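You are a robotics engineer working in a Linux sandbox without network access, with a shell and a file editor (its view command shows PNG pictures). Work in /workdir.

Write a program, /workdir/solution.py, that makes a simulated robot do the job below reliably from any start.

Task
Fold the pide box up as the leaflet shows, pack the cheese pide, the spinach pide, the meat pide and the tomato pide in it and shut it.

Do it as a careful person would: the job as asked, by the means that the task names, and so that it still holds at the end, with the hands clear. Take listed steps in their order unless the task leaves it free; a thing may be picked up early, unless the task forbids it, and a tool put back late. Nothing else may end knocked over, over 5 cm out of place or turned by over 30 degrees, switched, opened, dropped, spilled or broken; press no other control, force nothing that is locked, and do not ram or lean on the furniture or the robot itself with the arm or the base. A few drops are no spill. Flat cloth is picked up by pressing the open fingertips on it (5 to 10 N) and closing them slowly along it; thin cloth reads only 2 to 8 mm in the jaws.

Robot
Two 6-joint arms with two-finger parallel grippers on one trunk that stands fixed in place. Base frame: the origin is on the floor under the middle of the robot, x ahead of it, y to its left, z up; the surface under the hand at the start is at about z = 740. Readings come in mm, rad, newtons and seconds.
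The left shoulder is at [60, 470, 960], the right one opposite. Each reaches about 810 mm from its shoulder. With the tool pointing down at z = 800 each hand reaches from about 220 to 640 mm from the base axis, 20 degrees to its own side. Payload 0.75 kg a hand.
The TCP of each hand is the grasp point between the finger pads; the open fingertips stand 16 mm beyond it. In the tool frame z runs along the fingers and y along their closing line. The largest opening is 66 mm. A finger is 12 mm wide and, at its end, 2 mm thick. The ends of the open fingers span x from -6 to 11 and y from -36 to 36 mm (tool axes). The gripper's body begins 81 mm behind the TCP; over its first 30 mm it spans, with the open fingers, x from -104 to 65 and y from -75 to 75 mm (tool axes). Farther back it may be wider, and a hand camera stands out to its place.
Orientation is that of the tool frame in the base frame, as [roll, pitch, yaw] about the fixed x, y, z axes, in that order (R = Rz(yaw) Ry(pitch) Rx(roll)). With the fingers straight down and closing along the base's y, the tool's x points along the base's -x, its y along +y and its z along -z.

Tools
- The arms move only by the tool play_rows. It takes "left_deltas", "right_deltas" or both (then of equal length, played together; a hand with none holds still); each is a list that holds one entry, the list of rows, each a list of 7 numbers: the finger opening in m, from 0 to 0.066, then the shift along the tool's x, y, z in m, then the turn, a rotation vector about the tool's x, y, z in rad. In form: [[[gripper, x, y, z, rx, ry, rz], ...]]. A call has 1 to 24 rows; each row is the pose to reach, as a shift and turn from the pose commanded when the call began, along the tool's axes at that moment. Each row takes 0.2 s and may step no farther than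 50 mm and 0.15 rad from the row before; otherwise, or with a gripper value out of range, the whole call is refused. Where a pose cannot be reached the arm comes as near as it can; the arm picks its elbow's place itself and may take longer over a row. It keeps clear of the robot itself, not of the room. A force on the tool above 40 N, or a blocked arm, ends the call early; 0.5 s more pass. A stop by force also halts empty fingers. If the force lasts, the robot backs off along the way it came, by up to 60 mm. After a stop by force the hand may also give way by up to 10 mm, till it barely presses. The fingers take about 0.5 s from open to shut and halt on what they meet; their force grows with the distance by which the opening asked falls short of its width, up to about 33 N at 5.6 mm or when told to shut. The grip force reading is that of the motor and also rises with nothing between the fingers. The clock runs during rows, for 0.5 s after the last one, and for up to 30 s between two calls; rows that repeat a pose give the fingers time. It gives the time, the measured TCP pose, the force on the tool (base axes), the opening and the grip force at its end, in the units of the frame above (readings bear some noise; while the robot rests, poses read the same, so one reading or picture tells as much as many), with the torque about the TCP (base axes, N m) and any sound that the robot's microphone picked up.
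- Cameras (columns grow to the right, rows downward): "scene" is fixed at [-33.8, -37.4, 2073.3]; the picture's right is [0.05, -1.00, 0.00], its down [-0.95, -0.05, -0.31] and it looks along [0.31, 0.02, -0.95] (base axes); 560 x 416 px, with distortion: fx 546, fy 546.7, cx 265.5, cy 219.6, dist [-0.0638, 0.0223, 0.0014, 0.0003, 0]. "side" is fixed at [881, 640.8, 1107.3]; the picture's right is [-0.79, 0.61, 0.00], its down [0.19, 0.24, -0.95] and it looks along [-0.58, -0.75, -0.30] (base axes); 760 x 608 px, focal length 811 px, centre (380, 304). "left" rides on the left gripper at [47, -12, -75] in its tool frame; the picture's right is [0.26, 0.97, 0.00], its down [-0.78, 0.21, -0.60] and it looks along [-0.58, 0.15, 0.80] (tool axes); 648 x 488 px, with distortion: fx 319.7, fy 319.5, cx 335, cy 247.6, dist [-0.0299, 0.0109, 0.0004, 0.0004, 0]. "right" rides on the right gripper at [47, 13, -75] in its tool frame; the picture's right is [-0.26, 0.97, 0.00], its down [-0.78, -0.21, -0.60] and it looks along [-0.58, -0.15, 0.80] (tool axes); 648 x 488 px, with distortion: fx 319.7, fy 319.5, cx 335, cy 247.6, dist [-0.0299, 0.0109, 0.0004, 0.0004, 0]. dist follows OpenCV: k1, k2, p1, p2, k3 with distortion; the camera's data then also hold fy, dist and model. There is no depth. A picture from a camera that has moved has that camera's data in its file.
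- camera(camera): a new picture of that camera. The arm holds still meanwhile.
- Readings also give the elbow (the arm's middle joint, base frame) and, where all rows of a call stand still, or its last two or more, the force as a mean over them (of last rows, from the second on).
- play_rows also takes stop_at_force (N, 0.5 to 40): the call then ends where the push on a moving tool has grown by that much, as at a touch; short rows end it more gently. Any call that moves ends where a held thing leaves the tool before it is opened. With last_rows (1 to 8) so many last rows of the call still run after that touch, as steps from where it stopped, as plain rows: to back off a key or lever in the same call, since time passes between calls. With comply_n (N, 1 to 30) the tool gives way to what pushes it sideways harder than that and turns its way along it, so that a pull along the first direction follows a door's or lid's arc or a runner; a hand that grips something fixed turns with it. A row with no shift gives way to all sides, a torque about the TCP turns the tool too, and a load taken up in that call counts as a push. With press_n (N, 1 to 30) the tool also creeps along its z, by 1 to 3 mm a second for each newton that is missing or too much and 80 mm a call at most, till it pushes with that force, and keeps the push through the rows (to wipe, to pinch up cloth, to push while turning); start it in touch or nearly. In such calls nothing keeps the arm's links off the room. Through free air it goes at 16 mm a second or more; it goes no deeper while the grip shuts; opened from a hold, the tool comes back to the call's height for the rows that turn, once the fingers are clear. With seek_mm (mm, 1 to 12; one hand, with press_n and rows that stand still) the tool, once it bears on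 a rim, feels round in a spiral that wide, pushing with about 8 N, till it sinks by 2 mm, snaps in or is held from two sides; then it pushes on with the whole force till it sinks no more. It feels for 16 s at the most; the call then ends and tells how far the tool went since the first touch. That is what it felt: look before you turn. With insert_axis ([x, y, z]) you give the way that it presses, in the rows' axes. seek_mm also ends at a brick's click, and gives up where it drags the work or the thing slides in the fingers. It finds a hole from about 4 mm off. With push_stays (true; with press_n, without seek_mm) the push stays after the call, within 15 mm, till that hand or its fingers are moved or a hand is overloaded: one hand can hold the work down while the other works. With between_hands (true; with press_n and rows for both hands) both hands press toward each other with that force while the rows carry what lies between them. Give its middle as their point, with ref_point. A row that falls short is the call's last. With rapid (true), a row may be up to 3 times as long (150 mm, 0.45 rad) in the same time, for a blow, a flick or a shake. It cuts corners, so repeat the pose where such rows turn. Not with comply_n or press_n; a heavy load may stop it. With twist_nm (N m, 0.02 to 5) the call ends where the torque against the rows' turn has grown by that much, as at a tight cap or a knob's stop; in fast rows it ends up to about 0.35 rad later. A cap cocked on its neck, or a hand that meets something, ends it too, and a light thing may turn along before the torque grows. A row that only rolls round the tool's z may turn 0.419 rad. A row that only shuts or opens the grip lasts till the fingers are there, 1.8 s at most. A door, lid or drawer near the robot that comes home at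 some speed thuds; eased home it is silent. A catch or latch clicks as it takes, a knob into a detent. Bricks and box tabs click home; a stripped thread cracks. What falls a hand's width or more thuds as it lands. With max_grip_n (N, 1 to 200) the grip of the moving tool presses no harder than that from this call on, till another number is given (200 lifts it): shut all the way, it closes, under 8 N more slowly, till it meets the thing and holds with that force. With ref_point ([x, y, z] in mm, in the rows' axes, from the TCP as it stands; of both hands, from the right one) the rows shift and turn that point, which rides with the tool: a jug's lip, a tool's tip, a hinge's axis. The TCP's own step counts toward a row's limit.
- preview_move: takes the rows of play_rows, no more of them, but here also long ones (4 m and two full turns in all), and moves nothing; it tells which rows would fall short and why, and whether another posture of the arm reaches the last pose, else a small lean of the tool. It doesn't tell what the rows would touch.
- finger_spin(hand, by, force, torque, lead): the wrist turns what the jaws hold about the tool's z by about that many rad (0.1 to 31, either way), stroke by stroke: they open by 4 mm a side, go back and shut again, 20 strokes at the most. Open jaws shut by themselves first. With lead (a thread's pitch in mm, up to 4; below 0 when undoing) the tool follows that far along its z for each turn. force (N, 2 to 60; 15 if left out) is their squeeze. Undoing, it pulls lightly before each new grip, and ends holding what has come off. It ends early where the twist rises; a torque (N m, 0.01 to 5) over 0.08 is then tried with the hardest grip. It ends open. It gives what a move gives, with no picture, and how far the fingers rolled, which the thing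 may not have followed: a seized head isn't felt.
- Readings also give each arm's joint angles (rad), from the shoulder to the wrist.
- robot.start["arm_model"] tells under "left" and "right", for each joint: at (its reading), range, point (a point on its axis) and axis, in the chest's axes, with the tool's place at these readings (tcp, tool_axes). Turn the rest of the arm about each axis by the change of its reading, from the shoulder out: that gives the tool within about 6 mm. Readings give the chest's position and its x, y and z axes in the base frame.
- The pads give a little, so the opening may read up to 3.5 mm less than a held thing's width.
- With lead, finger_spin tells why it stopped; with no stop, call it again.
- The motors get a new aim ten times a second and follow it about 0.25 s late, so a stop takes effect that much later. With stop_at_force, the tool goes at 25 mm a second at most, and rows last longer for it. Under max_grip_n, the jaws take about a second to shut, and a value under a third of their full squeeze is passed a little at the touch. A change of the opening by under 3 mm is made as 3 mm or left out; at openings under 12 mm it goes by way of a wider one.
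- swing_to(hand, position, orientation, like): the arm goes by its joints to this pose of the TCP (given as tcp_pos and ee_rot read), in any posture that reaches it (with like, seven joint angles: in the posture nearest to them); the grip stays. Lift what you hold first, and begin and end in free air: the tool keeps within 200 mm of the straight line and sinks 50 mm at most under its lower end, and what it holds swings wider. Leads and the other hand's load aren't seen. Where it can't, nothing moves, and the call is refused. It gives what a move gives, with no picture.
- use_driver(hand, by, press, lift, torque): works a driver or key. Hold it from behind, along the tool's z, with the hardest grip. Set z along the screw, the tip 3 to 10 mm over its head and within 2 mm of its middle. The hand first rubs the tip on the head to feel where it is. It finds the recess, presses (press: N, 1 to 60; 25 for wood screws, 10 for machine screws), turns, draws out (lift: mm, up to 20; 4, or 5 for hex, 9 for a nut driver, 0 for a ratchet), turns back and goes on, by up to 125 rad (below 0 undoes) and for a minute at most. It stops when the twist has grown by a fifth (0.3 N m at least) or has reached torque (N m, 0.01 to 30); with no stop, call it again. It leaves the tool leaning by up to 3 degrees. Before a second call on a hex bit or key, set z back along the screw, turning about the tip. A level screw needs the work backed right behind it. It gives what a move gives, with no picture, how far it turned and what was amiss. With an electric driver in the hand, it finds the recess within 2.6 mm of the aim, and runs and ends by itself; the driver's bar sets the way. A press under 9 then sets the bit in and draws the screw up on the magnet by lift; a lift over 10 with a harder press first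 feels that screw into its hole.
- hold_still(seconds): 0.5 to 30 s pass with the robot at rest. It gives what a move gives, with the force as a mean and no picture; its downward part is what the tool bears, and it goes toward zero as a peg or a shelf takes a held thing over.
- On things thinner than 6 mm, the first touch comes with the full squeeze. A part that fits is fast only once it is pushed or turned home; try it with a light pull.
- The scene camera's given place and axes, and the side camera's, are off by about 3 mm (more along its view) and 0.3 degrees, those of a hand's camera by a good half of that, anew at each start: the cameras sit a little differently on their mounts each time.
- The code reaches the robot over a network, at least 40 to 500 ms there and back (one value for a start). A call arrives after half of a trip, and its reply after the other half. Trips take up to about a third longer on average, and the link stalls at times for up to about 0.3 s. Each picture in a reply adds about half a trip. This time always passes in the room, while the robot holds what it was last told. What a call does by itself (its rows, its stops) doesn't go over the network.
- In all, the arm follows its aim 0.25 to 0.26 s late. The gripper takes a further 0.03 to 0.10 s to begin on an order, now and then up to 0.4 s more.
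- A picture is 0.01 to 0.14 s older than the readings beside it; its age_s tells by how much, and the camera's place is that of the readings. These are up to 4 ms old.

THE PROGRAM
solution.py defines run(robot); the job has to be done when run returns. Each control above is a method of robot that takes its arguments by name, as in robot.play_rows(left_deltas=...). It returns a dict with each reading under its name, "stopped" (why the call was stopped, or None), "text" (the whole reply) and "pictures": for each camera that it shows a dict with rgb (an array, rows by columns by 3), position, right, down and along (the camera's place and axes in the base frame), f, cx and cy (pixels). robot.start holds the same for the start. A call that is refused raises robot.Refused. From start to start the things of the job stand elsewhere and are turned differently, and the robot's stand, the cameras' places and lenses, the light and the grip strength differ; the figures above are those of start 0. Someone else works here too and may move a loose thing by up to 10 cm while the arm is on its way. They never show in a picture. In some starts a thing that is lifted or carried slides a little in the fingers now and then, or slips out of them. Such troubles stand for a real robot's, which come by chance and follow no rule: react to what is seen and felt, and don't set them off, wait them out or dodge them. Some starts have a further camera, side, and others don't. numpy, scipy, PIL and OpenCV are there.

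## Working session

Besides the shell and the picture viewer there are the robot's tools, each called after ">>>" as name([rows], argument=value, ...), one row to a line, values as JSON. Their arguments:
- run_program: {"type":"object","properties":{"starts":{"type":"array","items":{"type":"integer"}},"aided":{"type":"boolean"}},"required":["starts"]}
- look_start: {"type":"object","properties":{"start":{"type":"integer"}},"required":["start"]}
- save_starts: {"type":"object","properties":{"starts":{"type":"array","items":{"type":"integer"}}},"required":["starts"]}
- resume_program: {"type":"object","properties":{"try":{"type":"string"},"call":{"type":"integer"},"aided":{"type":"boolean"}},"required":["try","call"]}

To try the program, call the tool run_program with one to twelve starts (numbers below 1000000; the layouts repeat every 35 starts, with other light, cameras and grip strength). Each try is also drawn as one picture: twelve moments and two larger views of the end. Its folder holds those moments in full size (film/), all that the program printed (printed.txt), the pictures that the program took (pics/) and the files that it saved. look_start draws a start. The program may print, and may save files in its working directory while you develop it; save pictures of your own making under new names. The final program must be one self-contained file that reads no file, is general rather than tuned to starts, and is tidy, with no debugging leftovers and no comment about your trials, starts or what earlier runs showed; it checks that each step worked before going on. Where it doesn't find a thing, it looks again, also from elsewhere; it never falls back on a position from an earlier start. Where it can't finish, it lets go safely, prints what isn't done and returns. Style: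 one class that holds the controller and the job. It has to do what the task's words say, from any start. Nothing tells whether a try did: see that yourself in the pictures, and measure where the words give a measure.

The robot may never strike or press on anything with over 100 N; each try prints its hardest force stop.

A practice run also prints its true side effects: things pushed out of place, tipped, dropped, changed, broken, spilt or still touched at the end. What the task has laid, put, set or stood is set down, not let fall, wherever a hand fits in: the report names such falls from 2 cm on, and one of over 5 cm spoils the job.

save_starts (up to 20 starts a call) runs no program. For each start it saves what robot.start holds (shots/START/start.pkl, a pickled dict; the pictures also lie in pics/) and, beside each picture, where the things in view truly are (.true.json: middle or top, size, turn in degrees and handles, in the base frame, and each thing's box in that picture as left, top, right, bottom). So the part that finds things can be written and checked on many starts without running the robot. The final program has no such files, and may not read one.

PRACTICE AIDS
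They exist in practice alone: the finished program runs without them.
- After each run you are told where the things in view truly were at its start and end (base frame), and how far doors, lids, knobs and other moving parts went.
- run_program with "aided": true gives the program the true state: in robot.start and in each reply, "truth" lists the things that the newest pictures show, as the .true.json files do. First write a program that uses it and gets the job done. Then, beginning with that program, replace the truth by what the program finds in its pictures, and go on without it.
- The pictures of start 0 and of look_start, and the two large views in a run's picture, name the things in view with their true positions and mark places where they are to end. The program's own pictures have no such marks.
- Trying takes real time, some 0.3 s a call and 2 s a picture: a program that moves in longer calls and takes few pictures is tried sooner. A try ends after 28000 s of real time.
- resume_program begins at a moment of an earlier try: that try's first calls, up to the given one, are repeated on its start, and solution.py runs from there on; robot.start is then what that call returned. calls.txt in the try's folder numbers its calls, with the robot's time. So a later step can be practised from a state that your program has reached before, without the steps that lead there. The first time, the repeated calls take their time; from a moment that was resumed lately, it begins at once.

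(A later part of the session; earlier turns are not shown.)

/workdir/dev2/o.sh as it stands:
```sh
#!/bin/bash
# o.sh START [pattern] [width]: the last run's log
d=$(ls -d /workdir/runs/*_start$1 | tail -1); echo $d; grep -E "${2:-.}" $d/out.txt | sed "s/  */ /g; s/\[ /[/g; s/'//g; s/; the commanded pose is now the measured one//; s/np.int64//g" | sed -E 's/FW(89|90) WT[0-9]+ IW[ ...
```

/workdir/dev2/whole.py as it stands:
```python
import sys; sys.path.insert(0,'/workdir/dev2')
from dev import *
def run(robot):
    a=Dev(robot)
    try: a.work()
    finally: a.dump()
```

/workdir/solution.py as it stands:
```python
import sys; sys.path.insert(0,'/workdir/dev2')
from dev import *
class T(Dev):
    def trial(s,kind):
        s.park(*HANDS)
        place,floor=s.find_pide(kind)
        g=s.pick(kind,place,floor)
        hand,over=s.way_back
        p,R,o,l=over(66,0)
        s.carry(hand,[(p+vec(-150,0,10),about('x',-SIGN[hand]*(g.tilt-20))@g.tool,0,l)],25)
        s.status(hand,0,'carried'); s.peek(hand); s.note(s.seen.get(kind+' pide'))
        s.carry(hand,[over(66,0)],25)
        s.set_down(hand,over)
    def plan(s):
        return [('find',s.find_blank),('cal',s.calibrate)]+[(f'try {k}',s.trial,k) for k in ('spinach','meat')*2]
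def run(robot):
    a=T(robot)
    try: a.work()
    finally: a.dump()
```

```bash
cd /workdir/dev2; cat eyes.py
```

```text
from geo import *


class Eyes:
    def start_estimate(self):
        self.state, spread = np.zeros(STATES), np.full(STATES, 0.15)
        self.mount, self.seen_from = {}, {}
        self.cast = {camera: np.zeros(2) for camera in MOUNT}
        self.tints = {camera: np.zeros(len(TINTS)) for camera in MOUNT}
        for hand in HANDS:
            spread[OFFSET[hand]] = vec(30, 20, 30, 50, 60, 60) / 1000
            spread[DRIFT[hand]] = DRIFT_SIZE
            spread[MOUNT[hand]] = vec(1.7, 1.7, 1.7, 0.003, 0.003, 0.003)
            position, tool = self.read_pose(hand)
            axes, place = told_view(self.reply['pictures'][hand])
            self.mount[hand] = tool.T @ axes, tool.T @ (place - position)
            self.seen_from[hand] = self.joints(hand)
        spread[MOUNT['scene']] = vec(4, 4, 6, 0.006, 0.006, 0.006)
        self.mount['scene'] = told_view(self.reply['pictures']['scene'])
        self.doubt = np.diag(spread ** 2)

    def forget(self, part, spread, value=None):
        self.doubt[part, :] = self.doubt[:, part] = 0
        index = np.atleast_1d(np.arange(STATES)[part])
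        self.doubt[index, index] = np.square(spread)
        if value is not None:
            self.state[part] = value

    def expect(self, crease, angle, spread=5):
        self.forget(FOLD[crease], spread, angle)

    def folds(self, state=None):
        state = self.state if state is None else state
        return {name: state[i] for name, i in FOLD.items()}

    def box_frame(self, state=None):
        x, y, yaw = (self.state if state is None else state)[BOX]
        return vec(x, y, TABLE), about('z', yaw)

    def error(self, hand, state=None):
        state = self.state if state is None else state
        return state[OFFSET[hand]] + state[DRIFT[hand]]

    def on_mount(self, camera, state):
        axes, place = self.mount[camera]
        error = state[MOUNT[camera]]
        return turn(error[3:]) @ axes, place + error[:3]

    def view(self, picture, state=None):
        state, camera = self.state if state is None else state, picture['camera']
        axes, place = self.on_mount(camera, state)
        if camera == 'scene':
            return axes, place
        position, tool = forward(camera, picture['joints'] + self.error(camera, state))
        return tool @ axes, position + tool @ place

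    def prepare(self, camera, picture):
        """Adds to a picture what the estimates need: the arm's joints and how far each pixel is card-coloured."""
        picture = dict(picture, camera=camera)
        if camera in HANDS:
            axes, place = told_view(picture)
            tool = axes @ self.mount[camera][0].T
            q = picture['joints'] = nudged(camera, self.joints(camera), place - tool @ self.mount[camera][1], tool)
            keep = np.exp(-np.abs(q - self.seen_from[camera]).max() / 0.5)
            self.seen_from[camera], part = q, DRIFT[camera]
            self.state[part] *= keep
            self.doubt[part, :] *= keep
            self.doubt[:, part] *= keep
            self.doubt[part, part] += np.diag(DRIFT_SIZE ** 2) * (1.02 - keep ** 2)
        rgb = cv2.GaussianBlur(picture['rgb'].astype(np.float32), (0, 0), 0.8) + 4
        picture['warmth'], picture['yellowness'] = np.log(rgb[..., 0] / rgb[..., 1]), np.log(rgb[..., 1] / rgb[..., 2])
        picture['light'] = rgb.mean(2) * self.open_view(picture)
        return picture

    def open_view(self, picture):
        """Which pixels the robot's own stand, arms and fingers leave free."""
        camera, view, (height, width) = picture['camera'], self.view(picture), picture['rgb'].shape[:2]
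        pixels = np.stack(np.meshgrid(np.arange(1.5, width, 4), np.arange(1.5, height, 4)), -1)
        way = unit(rays(picture, view, pixels))
        walls = (STAND[:, None] - view[1]) / way
        hidden = np.maximum(walls.min(0).max(1), 0) < walls.max(0).min(1)
        for hand in set(HANDS) - {camera}:
            position, tool, _, (shoulder, _, elbow, wrist, *_) = links(hand, self.joints(hand) + self.error(hand))
            balls = [(a + (b - a) * t, radius) for t in np.linspace(0, 1, 9)
                     for a, b, radius in ((shoulder, elbow, 45), (elbow, wrist, 42), (wrist, position - 70 * tool[:, 2], 42))]
            balls += [(position + tool @ point, radius) for point, radius in gripper_balls(self.opening(hand))]
            for centre, radius in balls:
                ahead = way @ (centre - view[1])
                hidden |= (ahead > 0) & (np.sum((centre - view[1]) ** 2) - ahead ** 2 < (radius + 4) ** 2)
        free = np.uint8(~hidden.reshape(pixels.shape[:2])).repeat(4, 0).repeat(4, 1)[:height, :width].copy()
        if camera in HANDS:
            finger = np.vstack([FINGER_EDGE, [(-27, 6, -55), (21, 26, -42), (16, 4, -45), (5, 40, -45)]])
            for k in (-1, 1):
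                corners = project(picture, self.on_mount(camera, self.state), (finger + [0, self.opening(camera) / 2, 0]) * [1, k, 1])
                hull = cv2.convexHull(np.int32(corners))
                cv2.polylines(cv2.fillConvexPoly(free, hull, 0), [hull], True, 0, 7)
        return free

    def refine(self, state, predict, measured, noise, softness):
        """The state that best fits the measurements and what was known before, its covariance, and the misfits."""
        size = np.sqrt(np.diag(self.doubt))
        misfit = measured - predict(state)
        slope = np.zeros((len(misfit), STATES))
        for i in predict.parts:
            nudge = np.eye(STATES)[i] * (1e-4 if size[i] < 0.1 else 1e-2)
            slope[:, i] = (predict(state + nudge) + misfit - measured) / nudge[i]
        best, left = state, misfit
        for _ in range(4):
            weight = min(1, 40 / max(len(misfit), 1)) / (noise ** 2 + (softness / 3) ** 2 + left ** 2 / 2)
            doubt = np.linalg.solve(np.eye(STATES) + self.doubt @ (slope.T * weight) @ slope, self.doubt)
            best = self.state + doubt @ (slope.T * weight) @ (misfit + slope @ (state - self.state))
            left = misfit - slope @ (best - state)
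        return best, (doubt + doubt.T) / 2, left

    def sight_fingers(self, hand, pictures):
        """Finds how a hand's camera sits on its mount from the outline of the open fingers."""
        lens = pictures[0]
        points, directions = along_outline(FINGER_EDGE, 2, 2)
        points = np.vstack([(points + [0, 33, 0]) * [1, k, 1] for k in (-1, 1)])
        directions = np.vstack([directions * [1, k, 1] for k in (-1, 1)])
        layers = [np.log(cv2.GaussianBlur(p['rgb'][..., i].astype(np.float32), (0, 0), 0.8) + 10)
                  for p in pictures for i in range(3)]
        state = self.state
        for span in (16, 10, 6, 3, 2):
            pixels = project(lens, self.on_mount(hand, state), points)
            normal = unit(project(lens, self.on_mount(hand, state), points + directions / 10) - pixels) @ [[0, -1], [1, 0]]
            offsets = np.arange(-span - 1, span + 1.1, 0.5)
            cuts = np.array([sample(layer, pixels[:, None] + offsets[:, None] * normal[:, None]) for layer in layers])
            shift, _ = peak_of(np.abs(cuts[..., 4:] - cuts[..., :-4]).mean(0), offsets[2:-2])

            def predict(trial):
                return (project(lens, self.on_mount(hand, trial), points) * normal).sum(1)
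            predict.parts = range(STATES)[MOUNT[hand]]
            state, doubt, _ = self.refine(state, predict, (pixels * normal).sum(1) + shift, 0.3, span - 2)
        self.state, self.doubt = state, doubt

    def panel_frames(self, state):
        origin, axes = self.box_frame(state)
        folds = self.folds(state)
        frames = [placed(name, folds) for name in PANELS]
        return np.array([origin + axes @ shift for shift, _ in frames]), np.array([axes @ fold for _, fold in frames])

    def skyline(self, picture, state):
        """The blank's edges that should show against the table: panel, point, pixel and outward direction."""
        view = self.view(picture, state)
        shifts, turns = self.panel_frames(state)
        axes = turns[RIM_PANEL]
        points = shifts[RIM_PANEL] + np.einsum('nij,nj->ni', axes, RIM_POINT)
        outward = np.einsum('nij,nj->ni', axes, RIM_OUTWARD)
        pixels = project(picture, view, points)
        normal = unit(project(picture, view, points + np.cross(axes[..., 2], outward)) - pixels + 1e-9) @ [[0, -1], [1, 0]]
        normal *= np.where(((project(picture, view, points + outward) - pixels) * normal).sum(1) < 0, -1, 1)[:, None]
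        face = np.sign(((project(picture, view, points + axes[..., 2]) - pixels) * normal).sum(1)) * CARD / 2
        points = points + axes[..., 2] * face[:, None]
        pixels = project(picture, view, points)
        depth = (points - view[1]) @ view[0][:, 2]
        clear = (depth > 40) & (np.abs(pixels - 300).max(1) < 600)
        for distance in (3, 7):
            direction = rays(picture, view, pixels + distance * normal)
            for shift, fold, (_, _, _, outline) in zip(shifts, turns, PANELS.values()):
                start, way = (view[1] - shift) @ fold, direction @ fold
                reach = (CARD / 2 - start[2]) / (way[:, 2] + 1e-9)
                hit = (start + way * reach[:, None])[:, None, :2] - outline
                sides = unit(np.roll(outline, -1, 0) - outline)
                clear &= (reach < 0) | ((hit[..., 1] * sides[:, 0] - hit[..., 0] * sides[:, 1]).min(1) < -0.8)
        return (RIM_PANEL[clear], (RIM_POINT + face[:, None] * UP)[clear], pixels[clear], normal[clear], depth[clear])

    def cardness(self, picture):
        """1 where a pixel has the colour of card, -1 where it has that of the table."""
        if 'cardness' not in picture:
            grid = np.stack(np.meshgrid(np.arange(190, 480, 6), np.arange(-400, 400, 6), TABLE), -1).reshape(-1, 3)
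            pixels = project(picture, self.view(picture), grid)
            warmth, light = sample(picture['warmth'], pixels), sample(picture['light'], pixels)
            shade = 0.25 * np.median(light[light > 0]) if light.any() else 0
            counts = self.tints[picture['camera']]
            counts += np.exp(-((warmth[light > shade, None] - TINTS) / 0.025) ** 2).sum(0)
            paired = np.sqrt(counts) + np.sqrt(np.interp(TINTS - CARD_OVER_TABLE, TINTS, counts))
            picture['tint'] = TINTS[np.argmax(paired * (TINTS > 0.04))]
            picture['cardness'] = np.clip((picture['warmth'] - picture['tint'] + 0.1) / 0.09, -1, 1) * (picture['light'] > shade)
            bare = sample(picture['cardness'], pixels) < -0.99
            if bare.sum() > 300:
                colour = vec(np.median(warmth[bare]), np.median(sample(picture['yellowness'], pixels)[bare]))
                self.cast[picture['camera']] = colour - TABLE_COLOUR
        return picture['cardness']

    def sweep(self, picture, reach, spin):
        """The state with the blank shifted and turned to where its outline fits a picture best."""
        view, cardness = self.view(picture), self.cardness(picture).astype(np.float32)
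        _, _, pixels, normal, depth = self.skyline(picture, self.state)
        if len(pixels) < 10:
            return self.state
        cell = 3 if reach > 40 else 2
        origin, half = self.box_frame()[0], int((420 + reach) / cell)
        rim = at_height(picture, view, pixels, TABLE + 1)
        outward = unit(at_height(picture, view, pixels + normal, TABLE + 1) - rim)
        span = np.arange(-half, half + 1) * cell
        ground = np.stack(np.meshgrid(span, span, 1), -1)[:, :, 0] + origin
        ground = sample(cardness, project(picture, view, ground))
        card, table = (cv2.GaussianBlur(np.clip(k * ground, 0, 1), (0, 0), 1) for k in (1, -1))
        shifts = np.stack(np.meshgrid(*[np.arange(-int(reach / cell), int(reach / cell) + 1)] * 2), -1).reshape(-1, 2)
        best = (-np.inf, None)
        for angle in np.r_[0, steps(0, spin, 1.5), steps(0, -spin, 1.5)]:
            cells = [np.clip(np.rint((rim - origin + k * outward) @ about('z', angle).T / cell)[::2, :2].astype(int)
                             + half + shifts[:, None], 0, 2 * half) @ [1, 2 * half + 1] for k in (-3 * cell, 3 * cell)]
            score = (card.take(cells[0]) * table.take(cells[1]) - 0.5 * table.take(cells[0])).sum(1)
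            score -= 0.002 * (np.linalg.norm(shifts, axis=1) * cell + 3 * abs(angle))
            best = max(best, (score.max(), (*shifts[score.argmax()] * cell, angle)), key=lambda found: found[0])
        state = self.state.copy()
        state[BOX] += best[1]
        return state

    def fit(self, picture, state, span):
        """Fits the blank's outline to a picture. Gives state, covariance, and how many edge points were found and missed."""
        camera, cardness = picture['camera'], self.cardness(picture)
        for span in [s for s in (32, 22, 15, 10, 7) if s <= span] + [5, 3]:
            panel, point, pixels, normal, depth = self.skyline(picture, state)
            offsets = np.arange(-span - 3, span + 3.1, 0.5)
            cuts = pixels[:, None] + offsets[:, None] * normal[:, None]
            warmth, kind = sample(picture['warmth'], cuts, np.nan), sample(cardness, cuts)
            border = (kind[:, :-12] > 0.4) & (kind[:, 12:] < -0.4)
            shift, height = peak_of(np.where(border, np.nan_to_num(warmth[:, 4:-8] - warmth[:, 8:-4]), 0), offsets[6:-6])
            seen = height > 0.05

            def predict(trial):
                shifts, turns = self.panel_frames(trial)
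                points = shifts[panel[seen]] + np.einsum('nij,nj->ni', turns[panel[seen]], point[seen])
                return (project(picture, self.view(picture, trial), points) * normal[seen]).sum(1)
            parts = [MOUNT[camera], BOX] + ([OFFSET[camera], DRIFT[camera]] if camera in HANDS else [])
            predict.parts = [i for part in parts for i in range(STATES)[part]] + list(FOLD.values())
            noise = np.hypot(0.5, 0.3 * picture['f'] / depth[seen])
            state, doubt, misfit = self.refine(state, predict, ((pixels * normal).sum(1) + shift)[seen], noise, span - 3)
        found = np.zeros(len(panel), bool)
        found[seen] = np.abs(misfit) < 2.5 * noise
        inside, outside = (sample(cardness, pixels + k * normal) for k in (-4, 4))
        behind = at_height(picture, self.view(picture, state), pixels + 4 * normal, TABLE)[:, 0]
        bare = (behind > BARE_TABLE[0]) & (behind < BARE_TABLE[1])
        missed = ~found & ((inside < -0.6) | ((inside > 0.6) & (outside > 0.6) & bare))
        self.debug = pixels, found, missed, misfit  #dev
        return state, doubt, found.sum(), missed.sum()

    def filling(self, picture, kind, pixels):
        """1 where pixels have the colour of this pide's filling, -1 where they have another strong colour, else 0."""
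        self.cardness(picture)
        colour = np.stack([sample(picture[layer], pixels) for layer in ('warmth', 'yellowness')], -1) - self.cast[picture['camera']]
        hue = np.degrees(np.arctan2(colour[..., 1], colour[..., 0]))
        strong = np.interp(np.linalg.norm(colour, axis=-1), (0.33, 0.45), (0, 1)) * sample(np.float32(picture['light'] > 0), pixels)
        baked = (strong > 0.9) & (np.abs(hue - CRUST_HUE) < 10)
        if baked.sum() > 50:
            hue += CRUST_HUE - np.median(hue[baked])
        return np.float32(np.interp(hue, FILLINGS[kind], (-1, 1, 1, -1)) * strong)

    def match_filling(self, picture, kind, middle, half, cell, floor, yaws):
        """Likeness, place and turn of the spot in a rectangle that looks most like this pide lying on that floor."""
        margin = int(PIDE_SIZE[0] / 2 / cell) + 1
        x, y = (np.arange(-int(size / cell) - margin, int(size / cell) + margin + 1) * cell for size in half)
        grid = np.stack(np.meshgrid(middle[0] + x, middle[1] + y, floor + FILLING_SIZE[2]), -1)[:, :, 0]
        vote = self.filling(picture, kind, project(picture, self.view(picture), grid))
        local = np.stack(np.meshgrid(*[np.arange(-margin, margin + 1) * cell] * 2), -1)
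        best = (-np.inf,)
        for yaw in yaws:
            along = local @ about('z', yaw)[:2, 1::-1]
            core, whole = (np.clip(0.5 + (1 - np.linalg.norm(along / (size[:2] / 2), axis=2)) * size[1] / 2 / cell, 0, 1)
                           for size in (FILLING_SIZE, PIDE_SIZE))
            likeness = cv2.matchTemplate(vote, np.float32(core / core.sum() - (whole - core) / (whole - core).sum()), cv2.TM_CCORR) / 2
            row, column = np.unravel_index(likeness.argmax(), likeness.shape)
            best = max(best, (likeness[row, column], *grid[row + margin, column + margin, :2], yaw))
        return best[0], vec(*best[1:])

    def spot_pide(self, picture, kind, middle, half, floor):
        """Likeness, place and turn of a pide within a rectangle."""
        _, place = self.match_filling(picture, kind, middle, half, 3, floor, range(-90, 90, 10))
        return self.match_filling(picture, kind, place, (8, 8), 1, floor, place[2] + np.arange(-7, 8))
```

```bash
cd /workdir/dev2; cp whole.py ../solution.py; python dry.py 9 2>&1 | tail -20; df -h /workdir | tail -1
```

```text
[146 378s]    CHECK left reach 0.42 line [26, 35, 525, 569]
[174 459s]    grip left 20.0 0.0 106.26640593994561
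[174 459s]    grip left 20.0 0.0 106.26640593994561
[175 463s]    grip left 20.0 0.0 106.26640593994561
[176 464s]    grip left 20.0 0.0 106.26640593994561
[193 503s]    grip left 35.17857142857143 6.071428571428572 73.7924512601692
[193 503s]    grip left 35.17857142857143 6.071428571428572 73.7924512601692
[194 507s]    grip left 35.17857142857143 6.071428571428572 73.7924512601692
[195 508s]    grip left 35.17857142857143 6.071428571428572 73.7924512601692
[200 516s]    CHECK left reach 0.72 line [26, 35, 858, 797, 802]
[212 548s]    grip right 32.75 0.0 81.29181275335044
[212 548s]    grip right 32.75 0.0 81.29181275335044
[213 552s]    grip right 32.75 0.0 81.29181275335044
[214 553s]    grip right 32.75 0.0 81.29181275335044
[231 591s]    grip right 20.0 0.0 119.53635842770944
[231 591s]    grip right 20.0 0.0 119.53635842770944
[232 594s]    grip right 20.0 0.0 119.53635842770944
[233 596s]    grip right 20.0 0.0 119.53635842770944
The box is folded, packed and shut.
time 682.0999999999995 calls 265
/dev/vda        252G  6.8G   75G   9% /
```

>>> run_program(starts=[9,11,12,13,14,15], aided=true)

```text
start 9: the program ran to its end; ended at 539 s after 301 calls; force stops 0; side effects: none; picture: runs/077_start9/film.png
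truly, at the start (base frame, mm): pide box middle [331.0, -30.0, 741.0], turned 15.0 degrees; cheese pide middle [574.0, 198.0, 763.0], turned -87.0 degrees; pide box inside top [330.0, -28.0, 743.0], turned 15.0 degrees; spinach pide middle [575.0, 44.0, 762.0], turned -92.0 degrees; meat pide middle [576.0, -110.0, 762.0], turned -88.0 degrees; tomato pide middle [577.0, -264.0, 763.0], turned -93.0 degrees; pide box right lid wing middle [397.0, 215.0, 741.0], turned to 0.0 degrees (shut 90.0, open 0.0); pide box right back ear middle [434.0, 111.0, 741.0], turned to 0.0 degrees (shut 90.0, open 0.0); pide box lid middle [276.0, 180.0, 741.0], turned to 0.0 degrees (shut 90.0, open 0.0); pide box back wall middle [303.0, 78.0, 741.0], turned to -0.0 degrees (shut 90.0, open 0.0); pide box lid flap middle [251.0, 278.0, 741.0], turned to 0.0 degrees (shut 90.0, open 0.0); pide box front wall middle [359.0, -137.0, 741.0], turned to -0.0 degrees (shut 90.0, open 0.0); pide box wall top middle [366.0, -163.0, 741.0], turned to -0.0 degrees (shut 90.0, open 0.0); pide box inner wall middle [373.0, -189.0, 741.0], turned to -0.0 degrees (shut 90.0, open 0.0); pide box right side middle [462.0, 5.0, 741.0], turned to 0.0 degrees (shut 90.0, open 0.0); pide box left front ear middle [228.0, -173.0, 741.0], turned to -0.0 degrees (shut 90.0, open 0.0)
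truly, at the end (base frame, mm): pide box middle [338.0, -37.0, 741.0], turned 0.0 degrees; cheese pide middle [574.0, 198.0, 763.0], turned -87.0 degrees; pide box inside top [338.0, -35.0, 743.0], turned 0.0 degrees; spinach pide middle [575.0, 44.0, 762.0], turned -92.0 degrees; meat pide middle [576.0, -110.0, 762.0], turned -88.0 degrees; tomato pide middle [577.0, -264.0, 763.0], turned -93.0 degrees; pide box lid flap middle [337.0, 274.0, 783.0], turned to 30.7 degrees (shut 90.0, open 0.0); mosaic lamp shade middle [420.0, 600.0, 799.0], turned -90.0 degrees; pide box wall top middle [339.0, -121.0, 790.0], turned to 87.1 degrees (shut 90.0, open 0.0); pide box left front ear middle [257.0, -121.0, 766.0], turned to 89.6 degrees (shut 90.0, open 0.0); pide box front wall middle [339.0, -124.0, 766.0], turned to 89.4 degrees (shut 90.0, open 0.0); pide box inner wall middle [339.0, -117.0, 766.0], turned to 92.0 degrees (shut 90.0, open 0.0); pide box left lid wing middle [212.0, 181.0, 758.0], turned to 0.3 degrees (shut 90.0, open 0.0); pide box lid middle [338.0, 178.0, 757.0], turned to 6.3 degrees (shut 90.0, open 0.0); pide box right front ear middle [421.0, -120.0, 766.0], turned to 89.6 degrees (shut 90.0, open 0.0); pide box right lid wing middle [463.0, 182.0, 758.0], turned to 0.2 degrees (shut 90.0, open 0.0)
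truly, parts that move: pide box right lid wing turns from 90 (shut) to 0 (open) degrees: 0 at the start, 0 to 0.2 on the way, 0.2 at the end; pide box right back ear turns from 90 (shut) to 0 (open) degrees: 0 at the start, -21.8 to 151.9 on the way, 81.2 at the end; pide box lid turns from 90 (shut) to 0 (open) degrees: 0 at the start, -0.4 to 29.4 on the way, 6.3 at the end; pide box back wall turns from 90 (shut) to 0 (open) degrees: -0 at the start, -1.3 to 24.4 on the way, 2.9 at the end; pide box lid flap turns from 90 (shut) to 0 (open) degrees: 0 at the start, 0 to 62 on the way, 30.7 at the end; pide box front wall turns from 90 (shut) to 0 (open) degrees: -0 at the start, -0.3 to 90.7 on the way, 89.4 at the end; pide box wall top turns from 90 (shut) to 0 (open) degrees: -0 at the start, -0 to 90 on the way, 87.1 at the end; pide box inner wall turns from 90 (shut) to 0 (open) degrees: -0 at the start, -0 to 122.3 on the way, 92 at the end
Could not raise the lid: the fold has not held
Could not raise the lid: the fold has not held
Could not raise the lid: the fold has not held
Could not raise the lid: the flap stays flat
Not done: raise the lid; fold the far wing; fold the near wing; fold the flap; pack the cheese pide; pack the spinach pide; pack the meat pide; pack the tomato pide; see all pides in the tray; shut the lid

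start 11: the program ran to its end; ended at 827 s after 420 calls; force stops 0; side effects: none; picture: runs/077_start11/film.png
truly, at the start (base frame, mm): pide box middle [301.0, -54.0, 741.0], turned 16.0 degrees; cheese pide middle [529.0, 235.0, 763.0], turned -87.0 degrees; pide box inside top [301.0, -52.0, 743.0], turned 16.0 degrees; spinach pide middle [530.0, 81.0, 762.0], turned -92.0 degrees; meat pide middle [530.0, -73.0, 762.0], turned -88.0 degrees; tomato pide middle [531.0, -227.0, 763.0], turned -93.0 degrees; mosaic lamp shade middle [370.0, 700.0, 799.0], turned -90.0 degrees; pide box inner wall middle [348.0, -212.0, 741.0], turned to -0.0 degrees (shut 90.0, open 0.0); pide box wall top middle [340.0, -186.0, 741.0], turned to -0.0 degrees (shut 90.0, open 0.0); pide box front wall middle [333.0, -160.0, 741.0], turned to -0.0 degrees (shut 90.0, open 0.0); pide box right front ear middle [463.0, -124.0, 741.0], turned to -0.0 degrees (shut 90.0, open 0.0); brass shade ring middle [300.0, 820.0, 747.0], turned -90.0 degrees; pide box left front ear middle [203.0, -200.0, 741.0], turned to -0.0 degrees (shut 90.0, open 0.0); pide box right side middle [432.0, -16.0, 741.0], turned to 0.0 degrees (shut 90.0, open 0.0); pide box left side middle [171.0, -92.0, 741.0], turned to 0.0 degrees (shut 90.0, open 0.0); pide board middle [530.0, 4.0, 746.0], turned -90.0 degrees
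truly, at the end (base frame, mm): pide box middle [332.0, -6.0, 741.0], turned 0.0 degrees; cheese pide middle [406.0, 0.0, 754.0], turned -92.0 degrees; pide box inside top [332.0, -5.0, 743.0], turned 0.0 degrees; spinach pide middle [259.0, -2.0, 753.0], turned -90.0 degrees; meat pide middle [364.0, -1.0, 753.0], turned -88.0 degrees; tomato pide middle [531.0, -227.0, 763.0], turned -93.0 degrees; mosaic lamp shade middle [370.0, 700.0, 799.0], turned -90.0 degrees; pide box wall top middle [333.0, -90.0, 790.0], turned to 86.4 degrees (shut 90.0, open 0.0); pide box left front ear middle [250.0, -90.0, 766.0], turned to 89.6 degrees (shut 90.0, open 0.0); pide box front wall middle [333.0, -93.0, 766.0], turned to 89.4 degrees (shut 90.0, open 0.0); pide box inner wall middle [333.0, -86.0, 766.0], turned to 92.7 degrees (shut 90.0, open 0.0); pide box lid flap middle [333.0, -82.0, 766.0], turned to 85.7 degrees (shut 90.0, open 0.0); pide box right front ear middle [415.0, -89.0, 766.0], turned to 89.6 degrees (shut 90.0, open 0.0); pide box left back ear middle [247.0, 77.0, 766.0], turned to 89.4 degrees (shut 90.0, open 0.0); pide box lid middle [332.0, 1.0, 787.0], turned to 94.0 degrees (shut 90.0, open 0.0); pide box left side middle [221.0, -7.0, 766.0], turned to 89.5 degrees (shut 90.0, open 0.0)
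truly, parts that move: pide box inner wall turns from 90 (shut) to 0 (open) degrees: -0 at the start, -0 to 123.8 on the way, 92.7 at the end; pide box wall top turns from 90 (shut) to 0 (open) degrees: -0 at the start, -0.4 to 90.5 on the way, 86.4 at the end; pide box front wall turns from 90 (shut) to 0 (open) degrees: -0 at the start, -0.3 to 90.7 on the way, 89.4 at the end; pide box right front ear turns from 90 (shut) to 0 (open) degrees: -0 at the start, -21.9 to 155.2 on the way, 89.6 at the end; pide box left front ear turns from 90 (shut) to 0 (open) degrees: -0 at the start, -21.5 to 157.6 on the way, 89.6 at the end; pide box right side turns from 90 (shut) to 0 (open) degrees: 0 at the start, -0.1 to 142.8 on the way, 89.1 at the end; pide box left side turns from 90 (shut) to 0 (open) degrees: 0 at the start, 0 to 142.5 on the way, 89.5 at the end; pide box lid turns from 90 (shut) to 0 (open) degrees: 0 at the start, -0.7 to 94.1 on the way, 94 at the end
Could not pack the cheese pide: it has slipped out of the jaws
The box is folded, packed and shut.

start 12: the program ran to its end; ended at 1075 s after 477 calls; force stops 0; side effects: none; picture: runs/077_start12/film.png
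truly, at the start (base frame, mm): pide box middle [311.0, 27.0, 741.0], turned 30.0 degrees; cheese pide middle [548.0, 225.0, 763.0], turned -84.0 degrees; pide box inside top [311.0, 28.0, 743.0], turned 30.0 degrees; spinach pide middle [556.0, 71.0, 762.0], turned -89.0 degrees; meat pide middle [563.0, -83.0, 762.0], turned -85.0 degrees; tomato pide middle [571.0, -237.0, 763.0], turned -90.0 degrees; pide box right back ear middle [373.0, 190.0, 741.0], turned to 0.0 degrees (shut 90.0, open 0.0); pide box right lid wing middle [309.0, 280.0, 741.0], turned to 0.0 degrees (shut 90.0, open 0.0); pide box right side middle [429.0, 95.0, 741.0], turned to 0.0 degrees (shut 90.0, open 0.0); pide box back wall middle [256.0, 123.0, 741.0], turned to -0.0 degrees (shut 90.0, open 0.0); pide box lid middle [202.0, 214.0, 741.0], turned to 0.0 degrees (shut 90.0, open 0.0); pide box left front ear middle [251.0, -139.0, 741.0], turned to 0.0 degrees (shut 90.0, open 0.0); pide box inner wall middle [395.0, -116.0, 741.0], turned to -0.0 degrees (shut 90.0, open 0.0); pide box wall top middle [381.0, -93.0, 741.0], turned to -0.0 degrees (shut 90.0, open 0.0); pide box front wall middle [367.0, -69.0, 741.0], turned to -0.0 degrees (shut 90.0, open 0.0); pide box right front ear middle [485.0, -2.0, 741.0], turned to -0.0 degrees (shut 90.0, open 0.0)
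truly, at the end (base frame, mm): pide box middle [332.0, -16.0, 741.0], turned 0.0 degrees; cheese pide middle [409.0, -11.0, 754.0], turned -92.0 degrees; pide box inside top [332.0, -14.0, 743.0], turned 0.0 degrees; spinach pide middle [260.0, -12.0, 753.0], turned -91.0 degrees; meat pide middle [366.0, -16.0, 753.0], turned -90.0 degrees; tomato pide middle [313.0, -14.0, 754.0], turned -90.0 degrees; pide box wall top middle [331.0, -100.0, 790.0], turned to 85.6 degrees (shut 90.0, open 0.0); pide box left front ear middle [249.0, -99.0, 766.0], turned to 89.6 degrees (shut 90.0, open 0.0); pide box front wall middle [331.0, -103.0, 766.0], turned to 89.4 degrees (shut 90.0, open 0.0); pide box inner wall middle [331.0, -96.0, 766.0], turned to 93.5 degrees (shut 90.0, open 0.0); pide box lid flap middle [331.0, -91.0, 773.0], turned to 87.7 degrees (shut 90.0, open 0.0); pide box right front ear middle [414.0, -100.0, 766.0], turned to 89.6 degrees (shut 90.0, open 0.0); mosaic lamp shade middle [420.0, 750.0, 799.0], turned -90.0 degrees; pide box lid middle [332.0, -9.0, 791.0], turned to 91.7 degrees (shut 90.0, open 0.0); pide box left side middle [220.0, -16.0, 766.0], turned to 89.3 degrees (shut 90.0, open 0.0)
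truly, parts that move: pide box right back ear turns from 90 (shut) to 0 (open) degrees: 0 at the start, -14.4 to 153.6 on the way, 89.4 at the end; pide box right lid wing turns from 90 (shut) to 0 (open) degrees: 0 at the start, 0 to 172 on the way, 93.4 at the end; pide box right side turns from 90 (shut) to 0 (open) degrees: 0 at the start, -0.1 to 141.5 on the way, 89.1 at the end; pide box back wall turns from 90 (shut) to 0 (open) degrees: -0 at the start, -1.1 to 90.5 on the way, 87.3 at the end; pide box lid turns from 90 (shut) to 0 (open) degrees: 0 at the start, -0.8 to 91.8 on the way, 91.7 at the end; pide box left front ear turns from 90 (shut) to 0 (open) degrees: 0 at the start, -22.2 to 157 on the way, 89.6 at the end; pide box inner wall turns from 90 (shut) to 0 (open) degrees: -0 at the start, -0 to 124.5 on the way, 93.5 at the end; pide box wall top turns from 90 (shut) to 0 (open) degrees: -0 at the start, -0.6 to 89.9 on the way, 85.6 at the end
Could not fold the near side and its front ear: the box has been moved
Could not shut the lid: the flap has not gone in
The box is folded, packed and shut.

start 13: the program ran to its end; ended at 794 s after 463 calls; force stops 1, the hardest at 40 N; side effects: none; picture: runs/077_start13/film.png
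truly, at the start (base frame, mm): pide box middle [278.0, -167.0, 741.0], turned -14.0 degrees; cheese pide middle [522.0, 75.0, 763.0], turned -86.0 degrees; pide box inside top [278.0, -165.0, 743.0], turned -14.0 degrees; spinach pide middle [525.0, -79.0, 762.0], turned -91.0 degrees; meat pide middle [529.0, -233.0, 762.0], turned -87.0 degrees; tomato pide middle [533.0, -387.0, 763.0], turned -92.0 degrees; pide box lid middle [332.0, 42.0, 741.0], turned to 0.0 degrees (shut 90.0, open 0.0); pide box back wall middle [306.0, -60.0, 741.0], turned to -0.0 degrees (shut 90.0, open 0.0); pide box right lid wing middle [454.0, 14.0, 741.0], turned to 0.0 degrees (shut 90.0, open 0.0); pide box lid flap middle [357.0, 140.0, 741.0], turned to 0.0 degrees (shut 90.0, open 0.0); pide box right front ear middle [381.0, -310.0, 741.0], turned to -0.0 degrees (shut 90.0, open 0.0); pide box right back ear middle [437.0, -94.0, 741.0], turned to 0.0 degrees (shut 90.0, open 0.0); pide box inner wall middle [237.0, -327.0, 741.0], turned to -0.0 degrees (shut 90.0, open 0.0); pide box wall top middle [244.0, -301.0, 741.0], turned to -0.0 degrees (shut 90.0, open 0.0); pide box front wall middle [250.0, -274.0, 741.0], turned to -0.0 degrees (shut 90.0, open 0.0); pide box left lid wing middle [211.0, 77.0, 741.0], turned to 0.0 degrees (shut 90.0, open 0.0)
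truly, at the end (base frame, mm): pide box middle [344.0, -12.0, 741.0], turned -1.0 degrees; cheese pide middle [418.0, -9.0, 754.0], turned -92.0 degrees; pide box inside top [344.0, -10.0, 743.0], turned -1.0 degrees; spinach pide middle [271.0, -9.0, 753.0], turned -93.0 degrees; meat pide middle [376.0, -10.0, 753.0], turned -90.0 degrees; tomato pide middle [322.0, -11.0, 754.0], turned -92.0 degrees; pide box wall top middle [342.0, -95.0, 790.0], turned to 86.1 degrees (shut 90.0, open 0.0); pide box front wall middle [342.0, -98.0, 766.0], turned to 89.4 degrees (shut 90.0, open 0.0); pide box inner wall middle [342.0, -92.0, 766.0], turned to 93.7 degrees (shut 90.0, open 0.0); pide box lid flap middle [342.0, -87.0, 763.0], turned to 84.1 degrees (shut 90.0, open 0.0); pide box right front ear middle [425.0, -97.0, 766.0], turned to 89.6 degrees (shut 90.0, open 0.0); pide board middle [527.0, -156.0, 746.0], turned -89.0 degrees; pide box lid middle [344.0, -4.0, 786.0], turned to 94.7 degrees (shut 90.0, open 0.0); pide box left back ear middle [262.0, 74.0, 766.0], turned to 89.4 degrees (shut 90.0, open 0.0); pide box left side middle [233.0, -9.0, 766.0], turned to 89.6 degrees (shut 90.0, open 0.0)
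truly, parts that move: pide box lid turns from 90 (shut) to 0 (open) degrees: 0 at the start, -0.4 to 94.7 on the way, 94.7 at the end; pide box back wall turns from 90 (shut) to 0 (open) degrees: -0 at the start, -1 to 90.5 on the way, 88.1 at the end; pide box right lid wing turns from 90 (shut) to 0 (open) degrees: 0 at the start, 0 to 172 on the way, 91.1 at the end; pide box lid flap turns from 90 (shut) to 0 (open) degrees: 0 at the start, -13.6 to 110.2 on the way, 84.1 at the end; pide box right front ear turns from 90 (shut) to 0 (open) degrees: -0 at the start, -21.6 to 155 on the way, 89.6 at the end; pide box right back ear turns from 90 (shut) to 0 (open) degrees: 0 at the start, -21.1 to 152.7 on the way, 89.4 at the end; pide box inner wall turns from 90 (shut) to 0 (open) degrees: -0 at the start, -0 to 125 on the way, 93.7 at the end; pide box wall top turns from 90 (shut) to 0 (open) degrees: -0 at the start, -0.4 to 90.6 on the way, 86.1 at the end
Could not shut the lid: stopped in row 3 (right hand): the force on the tool passed its limit at 40 N (the readings are from after the stop); the commanded pose is now the measured one
The box is folded, packed and shut.

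start 14: the program ran to its end; ended at 1073 s after 535 calls; force stops 1, the hardest at 42 N; side effects: pide broken; picture: runs/077_start14/film.png
truly, at the start (base frame, mm): pide box middle [364.0, -15.0, 741.0], turned 22.0 degrees; cheese pide middle [626.0, 228.0, 763.0], turned -88.0 degrees; pide box inside top [363.0, -13.0, 743.0], turned 22.0 degrees; spinach pide middle [625.0, 74.0, 762.0], turned -93.0 degrees; meat pide middle [623.0, -80.0, 762.0], turned -89.0 degrees; tomato pide middle [622.0, -234.0, 763.0], turned -94.0 degrees; mosaic lamp shade middle [470.0, 650.0, 799.0], turned -90.0 degrees; brass shade ring middle [400.0, 770.0, 747.0], turned -90.0 degrees; pide box inner wall middle [426.0, -168.0, 741.0], turned to -0.0 degrees (shut 90.0, open 0.0); pide box wall top middle [416.0, -143.0, 741.0], turned to -0.0 degrees (shut 90.0, open 0.0); pide box left front ear middle [280.0, -170.0, 741.0], turned to -0.0 degrees (shut 90.0, open 0.0); pide box front wall middle [405.0, -117.0, 741.0], turned to -0.0 degrees (shut 90.0, open 0.0); pide box left side middle [238.0, -66.0, 741.0], turned to 0.0 degrees (shut 90.0, open 0.0); brass lamp foot middle [420.0, 950.0, 808.0], turned -90.0 degrees; pide box right front ear middle [532.0, -68.0, 741.0], turned to -0.0 degrees (shut 90.0, open 0.0); pide box right side middle [490.0, 36.0, 741.0], turned to 0.0 degrees (shut 90.0, open 0.0)
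truly, at the end (base frame, mm): pide box middle [336.0, -42.0, 741.0], turned -6.0 degrees; cheese pide middle [410.0, -48.0, 754.0], turned -99.0 degrees; pide box inside top [337.0, -40.0, 743.0], turned -6.0 degrees; spinach pide middle [260.0, -33.0, 751.0], turned -95.0 degrees; meat pide middle [305.0, -37.0, 753.0], turned -96.0 degrees; tomato pide middle [319.0, -29.0, 773.0], turned -99.0 degrees; pide box wall top middle [328.0, -125.0, 790.0], turned to 87.7 degrees (shut 90.0, open 0.0); pide box front wall middle [328.0, -128.0, 766.0], turned to 89.4 degrees (shut 90.0, open 0.0); mosaic lamp shade middle [470.0, 650.0, 799.0], turned -90.0 degrees; pide box left front ear middle [247.0, -116.0, 765.0], turned to 89.6 degrees (shut 90.0, open 0.0); pide box inner wall middle [328.0, -121.0, 766.0], turned to 91.4 degrees (shut 90.0, open 0.0); pide box right front ear middle [410.0, -133.0, 766.0], turned to 89.6 degrees (shut 90.0, open 0.0); pide box lid flap middle [340.0, -1.0, 938.0], turned to 54.2 degrees (shut 90.0, open 0.0); pide box lid middle [345.0, 45.0, 857.0], turned to 56.9 degrees (shut 90.0, open 0.0); pide box left side middle [226.0, -30.0, 766.0], turned to 91.6 degrees (shut 90.0, open 0.0); pide box left lid wing middle [238.0, 38.0, 853.0], turned to 93.0 degrees (shut 90.0, open 0.0)
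truly, parts that move: pide box inner wall turns from 90 (shut) to 0 (open) degrees: -0 at the start, -0 to 125.9 on the way, 91.4 at the end; pide box wall top turns from 90 (shut) to 0 (open) degrees: -0 at the start, -0 to 89.8 on the way, 87.7 at the end; pide box left front ear turns from 90 (shut) to 0 (open) degrees: -0 at the start, -22.3 to 158.4 on the way, 89.6 at the end; pide box front wall turns from 90 (shut) to 0 (open) degrees: -0 at the start, -0.2 to 91.9 on the way, 89.4 at the end; pide box left side turns from 90 (shut) to 0 (open) degrees: 0 at the start, -0.2 to 143.6 on the way, 91.6 at the end; pide box right front ear turns from 90 (shut) to 0 (open) degrees: -0 at the start, -22.5 to 152 on the way, 89.6 at the end; pide box right side turns from 90 (shut) to 0 (open) degrees: 0 at the start, 0 to 143.6 on the way, 89.1 at the end; pide box lid turns from 90 (shut) to 0 (open) degrees: -0 at the start, -0.2 to 91.3 on the way, 56.9 at the end
Could not shut the lid: it has sprung open
Could not shut the lid: stopped in row 12 (left hand): the force on the tool passed its limit at 42 N (the readings are from after the stop); the commanded pose is now the measured one
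Could not shut the lid: a wing has caught on a wall
Could not shut the lid: the flap has not gone in
Not done: shut the lid

start 15: the program ran to its end; ended at 934 s after 440 calls; force stops 0; side effects: none; picture: runs/077_start15/film.png
truly, at the start (base frame, mm): pide box middle [290.0, -111.0, 741.0], turned -4.0 degrees; cheese pide middle [525.0, 196.0, 763.0], turned -86.0 degrees; pide box inside top [290.0, -109.0, 743.0], turned -4.0 degrees; spinach pide middle [527.0, 42.0, 762.0], turned -91.0 degrees; meat pide middle [529.0, -112.0, 762.0], turned -87.0 degrees; tomato pide middle [531.0, -266.0, 763.0], turned -92.0 degrees; pide box lid middle [305.0, 105.0, 741.0], turned to 0.0 degrees (shut 90.0, open 0.0); pide box back wall middle [297.0, 0.0, 741.0], turned to -0.0 degrees (shut 90.0, open 0.0); pide box right lid wing middle [430.0, 99.0, 741.0], turned to 0.0 degrees (shut 90.0, open 0.0); pide box right back ear middle [432.0, -10.0, 741.0], turned to 0.0 degrees (shut 90.0, open 0.0); pide box lid flap middle [312.0, 206.0, 741.0], turned to 0.0 degrees (shut 90.0, open 0.0); pide box left lid wing middle [179.0, 117.0, 741.0], turned to 0.0 degrees (shut 90.0, open 0.0); pide box front wall middle [282.0, -221.0, 741.0], turned to -0.0 degrees (shut 90.0, open 0.0); pide box right side middle [425.0, -120.0, 741.0], turned to 0.0 degrees (shut 90.0, open 0.0); pide board middle [528.0, -35.0, 746.0], turned -89.0 degrees; pide box wall top middle [280.0, -249.0, 741.0], turned to -0.0 degrees (shut 90.0, open 0.0)
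truly, at the end (base frame, mm): pide box middle [332.0, -22.0, 741.0], turned 3.0 degrees; cheese pide middle [404.0, -13.0, 754.0], turned -90.0 degrees; pide box inside top [332.0, -20.0, 743.0], turned 3.0 degrees; spinach pide middle [259.0, -13.0, 753.0], turned -89.0 degrees; meat pide middle [363.0, -19.0, 753.0], turned -86.0 degrees; tomato pide middle [310.0, -24.0, 754.0], turned -87.0 degrees; mosaic lamp shade middle [370.0, 650.0, 799.0], turned -90.0 degrees; pide box wall top middle [336.0, -105.0, 790.0], turned to 83.6 degrees (shut 90.0, open 0.0); pide box front wall middle [336.0, -108.0, 766.0], turned to 89.4 degrees (shut 90.0, open 0.0); pide box inner wall middle [336.0, -101.0, 767.0], turned to 95.5 degrees (shut 90.0, open 0.0); pide box lid flap middle [336.0, -97.0, 771.0], turned to 87.4 degrees (shut 90.0, open 0.0); pide box right front ear middle [419.0, -101.0, 766.0], turned to 89.6 degrees (shut 90.0, open 0.0); brass shade ring middle [300.0, 770.0, 747.0], turned -90.0 degrees; pide box left side middle [221.0, -27.0, 766.0], turned to 89.1 degrees (shut 90.0, open 0.0); pide box left lid wing middle [226.0, -23.0, 772.0], turned to 91.8 degrees (shut 90.0, open 0.0); pide box lid middle [332.0, -14.0, 790.0], turned to 92.1 degrees (shut 90.0, open 0.0)
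truly, parts that move: pide box lid turns from 90 (shut) to 0 (open) degrees: 0 at the start, -1.5 to 92.1 on the way, 92.1 at the end; pide box back wall turns from 90 (shut) to 0 (open) degrees: -0 at the start, -1 to 90.5 on the way, 87.3 at the end; pide box right lid wing turns from 90 (shut) to 0 (open) degrees: 0 at the start, 0 to 172 on the way, 92.6 at the end; pide box right back ear turns from 90 (shut) to 0 (open) degrees: 0 at the start, -21.1 to 153.8 on the way, 89.4 at the end; pide box lid flap turns from 90 (shut) to 0 (open) degrees: 0 at the start, -14.1 to 109.8 on the way, 87.4 at the end; pide box left lid wing turns from 90 (shut) to 0 (open) degrees: 0 at the start, 0 to 172 on the way, 91.8 at the end; pide box front wall turns from 90 (shut) to 0 (open) degrees: -0 at the start, -0.3 to 90.6 on the way, 89.4 at the end; pide box right side turns from 90 (shut) to 0 (open) degrees: 0 at the start, -0.1 to 143.6 on the way, 89.1 at the end
Could not fold the near back ear: stopped in row 12 (left hand): the arm was blocked (hand on the other arm); the commanded pose is now the measured one
The box is folded, packed and shut.
```

```bash
cd /workdir/dev2; ./o.sh 9 . 200 | sed -n '/MARK fold the near back ear/,$p' | head -70
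```

```text
[178 318s] MARK fold the near back ear 178
[182 324s] see right ok 84/0 tip [22.1 -82.6 96.6] moved [-1.6 -1.5 -1.1] box [331.6 -15.6 0.7] err [0.7 0.5 0.2] nbe89 fbe86 | true fbe81
[184 326s] swept [6. 0. 0.]
[186 331s] holds right tip [-1.4 -4.6 1.4] err [-1.3 -4.4 -2.5] rot [-0.6 0.3 0.2] F [-3.3 -6.8 29.5] gap 0.0
[188 332s] see left ok 68/0 tip [-2.9 322.7 69.2] moved [-1. -0.8 -1. ] box [331.3 -14.4 0.7] err [0.2 1.5 0.2] nbe89 fbe86 | true nbe84
[190 334s] see left ok 62/0 tip [-0.9 312.6 27.5] moved [-0.1 -0.2 -0.2] box [331.3 -14.2 0.8] err [0.2 1.6 0.2] nbe90 fbe87 | true
[191 335s] settle left [-1.8 -2.6 -0.6]
[192 336s] settle left [-1. -1. -0.7]
[194 338s] heel left tip [-1.6 292.6 1.9] err [-1.4 -0.5 -1.1] rot [-0. 0.2 -0.2] F [3. -2.9 17.9] gap 47.2
[195 340s] nipped left tip [-1.8 293.8 1.8] err [-1.7 0.1 -1.1] rot [-0.1 0.3 -0.1] F [6.5 -3. 14.2] gap 42.8
[196 344s] peak left tip [-2.2 298.5 3.2] err [-2.1 3.6 -1.6] rot [0.5 0.5 0.8] F [-5.2 8.5 17.7] gap 36.7
[197 344s] peek left [331.2 -15.5 0.5] FLAP46 
[201 351s] see left ok 92/0 tip [-8.3 321.1 61.1] moved [-6.7 2.5 -1.8] box [336.8 -15.6 0.8] err [5.5 -0.3 0.2] FLAP15 nbe89 fbe86 | true FLAP20 nbe84
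[201 351s] MARK prised flap 201
[203 353s] before edge left tip [1.6 343. 3.4] err [1.5 -0.4 1. ] rot [-0.4 -0.3 0.4] F [0.8 -0.6 -2. ] gap 45.0
[205 359s] peek scene [331.4 -15.2 0.5] BW24 LID15 FLAP23 
[207 373s] lid up left tip [0.3 53. 224.2] err [0.3 1.2 -1.1] rot [0.1 -0.1 0.1] F [-2.3 3. -2. ] gap 50.0
[208 373s] peek scene [331.6 -15. 0.4] BW5 nbe84 fbe81 
[211 378s] judge [(-91), (165)]
[211 378s] see left ok 165/0 tip [1.3 282.8 220.4] moved [1.4 0. -0.7] box [335.1 -15.3 0.8] err [3.4 -0.3 0.4] BW8 LID10 FLAP16 nbe89 fbe86 | true BW5 nbe84 fbe81
[211 378s] SETBACK raise the lid the fold has not held
[217 388s] swept [3. -6. 0.]
[218 388s] judge [(470), (452), (438), (76), (-322)]
[218 388s] see scene ok 468/9 box [336.3 -20.6 0.6] err [3.8 2.7 0.1] BW10 LID10 FLAP16 nbe89 fbe86 | true LID14 FLAP20
[218 388s] MARK setback 218 218
[219 393s] lost command left [9.7 -18.7 6.5 -1.7 7.3 11.7]
[221 396s] swept [0. 0. 0.]
[223 401s] holds right tip [-1.1 -2.4 1.5] err [-1. -2.2 -2.4] rot [-0.6 0.4 0.2] F [-0.6 -3.4 19.7] gap 0.0
[225 403s] see left ok 51/0 tip [-1.7 318.1 62.1] moved [-2.4 0.8 -1.4] box [336.4 -20.8 0.4] err [3.8 1.1 -0.1] BW7 LID11 FLAP24 nbe89 fbe86 | true BW5 LID14 FLAP20
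[225 403s] MARK prised flap 225
[227 405s] before edge left tip [-0.4 321.2 62.8] err [-0.4 0.8 -2.2] rot [0.3 0. 0.3] F [0.8 0.2 -1.2] gap 45.4
[229 409s] peek scene [332.9 -21.5 0.5] BW14 LID29 FLAP20 
[231 423s] lid up left tip [0.4 50.3 223.2] err [0.3 -2.1 -2.1] rot [0.5 -0.2 -0.1] F [-2.3 3.3 -1.6] gap 51.1
[232 423s] peek scene [333.1 -21.1 0.4] BW5 nbe84 fbe81 
[235 429s] judge [(-148), (160)]
[235 429s] see left ok 160/0 tip [0.2 280.8 220.1] moved [0.1 0.4 -0.4] box [336.4 -20.9 0.4] err [3.1 0.2 -0. ] BW8 LID9 FLAP23 nbe89 fbe86 | true BW5 nbe84 fbe81
[235 429s] SETBACK raise the lid the fold has not held
[240 439s] lost command left [-13.2 -10.1 14.5 6.8 -0.2 -18.8]
[240 439s] lost command right [-13.5 -4.8 5.1 8.2 -6.4 -17.4]
[241 439s] swept [3. -6. 0.]
[242 439s] judge [(488), (473), (467), (86), (-479)]
[242 439s] see scene ok 484/8 box [337.4 -25.8 0.4] err [3.8 2.7 0.1] BW11 LID8 FLAP23 nbe89 fbe86 | true LID15 FLAP20
[242 439s] MARK setback 242 242
[245 446s] swept [0. 0. 0.]
[247 452s] holds right tip [0.3 -3. 1.6] err [0.3 -2.9 -2.3] rot [-0.5 0.3 0.1] F [-1.4 -2.1 19.2] gap 0.0
[249 453s] see left ok 53/0 tip [0.8 318.6 63.8] moved [-2.3 0.3 -1.1] box [337.5 -25.7 0.2] err [3.7 1.2 -0.1] BW9 LID9 FLAP28 nbe88 fbe86 | true BW5 LID15 FLAP20
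[249 453s] MARK prised flap 249
[251 455s] before edge left tip [-0. 320.5 65.3] err [-0.2 0.4 0.2] rot [-0. -0.2 -0.2] F [1. -0.9 -0.6] gap 45.0
[253 459s] peek scene [334. -26.8 0.2] BW13 LID29 FLAP20 
[255 473s] lid up left tip [2.7 51.8 223.6] err [2.6 0. -1.7] rot [0.1 0. -0.2] F [-2.3 2.7 -0.6] gap 50.0
[256 473s] peek scene [334.2 -26.6 0.2] BW4 nbe84 fbe81 
[259 479s] judge [(-123), (157)]
[259 479s] see left ok 157/0 tip [1.4 283.4 222.6] moved [0.3 0.3 -0.5] box [337.4 -25.8 0.2] err [3.1 0.7 0. ] BW9 LID8 FLAP25 nbe88 fbe86 | true BW4 nbe84 fbe81
[259 479s] SETBACK raise the lid the fold has not held
[265 488s] swept [3. -6. 0.]
[266 488s] judge [(495), (476), (471), (-12), (-494)]
[266 488s] see scene ok 491/8 box [339.4 -31.4 0.3] err [3.5 3. 0.2] BW12 LID7 FLAP24 nbe88 ffe88 fbe86 | true LID15 FLAP20
[266 488s] MARK setback 266 266
[267 493s] lost command left [12. 5.8 -7. 4.1 5.2 11.3]
[269 496s] swept [0. 0. 0.]
[271 501s] holds right tip [0.4 -3. 1.7] err [0.5 -2.8 -2.2] rot [-0.5 0.3 -0.1] F [-3.3 -6.4 23.6] gap 0.0
[273 502s] see left ok 47/0 tip [-2.6 318.6 61.2] moved [-0.5 -0.5 -1.1] box [338.9 -30.9 0.4] err [2.8 1.5 0.3] BW18 LID7 FLAP-16 nbe88 ffe88 fbe86 | true BW5 LID15 FLAP20
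[275 505s] see left ok 31/2 tip [-1.1 324.9 74.9] moved [-2. 1.9 -0.8] box [338.9 -31.3 0.3] err [2.8 0.9 0.2] BW18 LID7 FLAP-17 nbe88 ffe88 fbe86 | true BW5 FLAP20 fbe81
[277 507s] see left BAD 0/44 tip [-0.2 313.7 26.6] moved [0. 0. 0.] box [338.9 -31.3 0.3] err [2.5 0.8 0.2] BW18 LID7 FLAP-17 nbe88 ffe88 fbe86 | true LID9 FLAP20
[278 508s] settle left [0.3 -1.4 -0.5]
[279 509s] settle left [0.4 -0.1 -0.4]
[280 511s] heel left tip [-0.3 292.9 2.3] err [-0.1 -0.2 -0.5] rot [0.1 -0.2 -0.5] F [3.9 -5.3 11.4] gap 47.2
[281 512s] nipped left tip [-0.2 297.5 1.7] err [-0.3 2. -0.8] rot [0.5 -0.2 0.1] F [7.5 -2.7 15.1] gap 39.6
[282 516s] peak left tip [-0.4 299.1 3.1] err [-0.3 3.7 -2. ] rot [0.6 0.2 0.6] F [-1.8 6.5 18.7] gap 35.6
[283 516s] peek left [336.4 -32.1 0.1] FLAP62 
```

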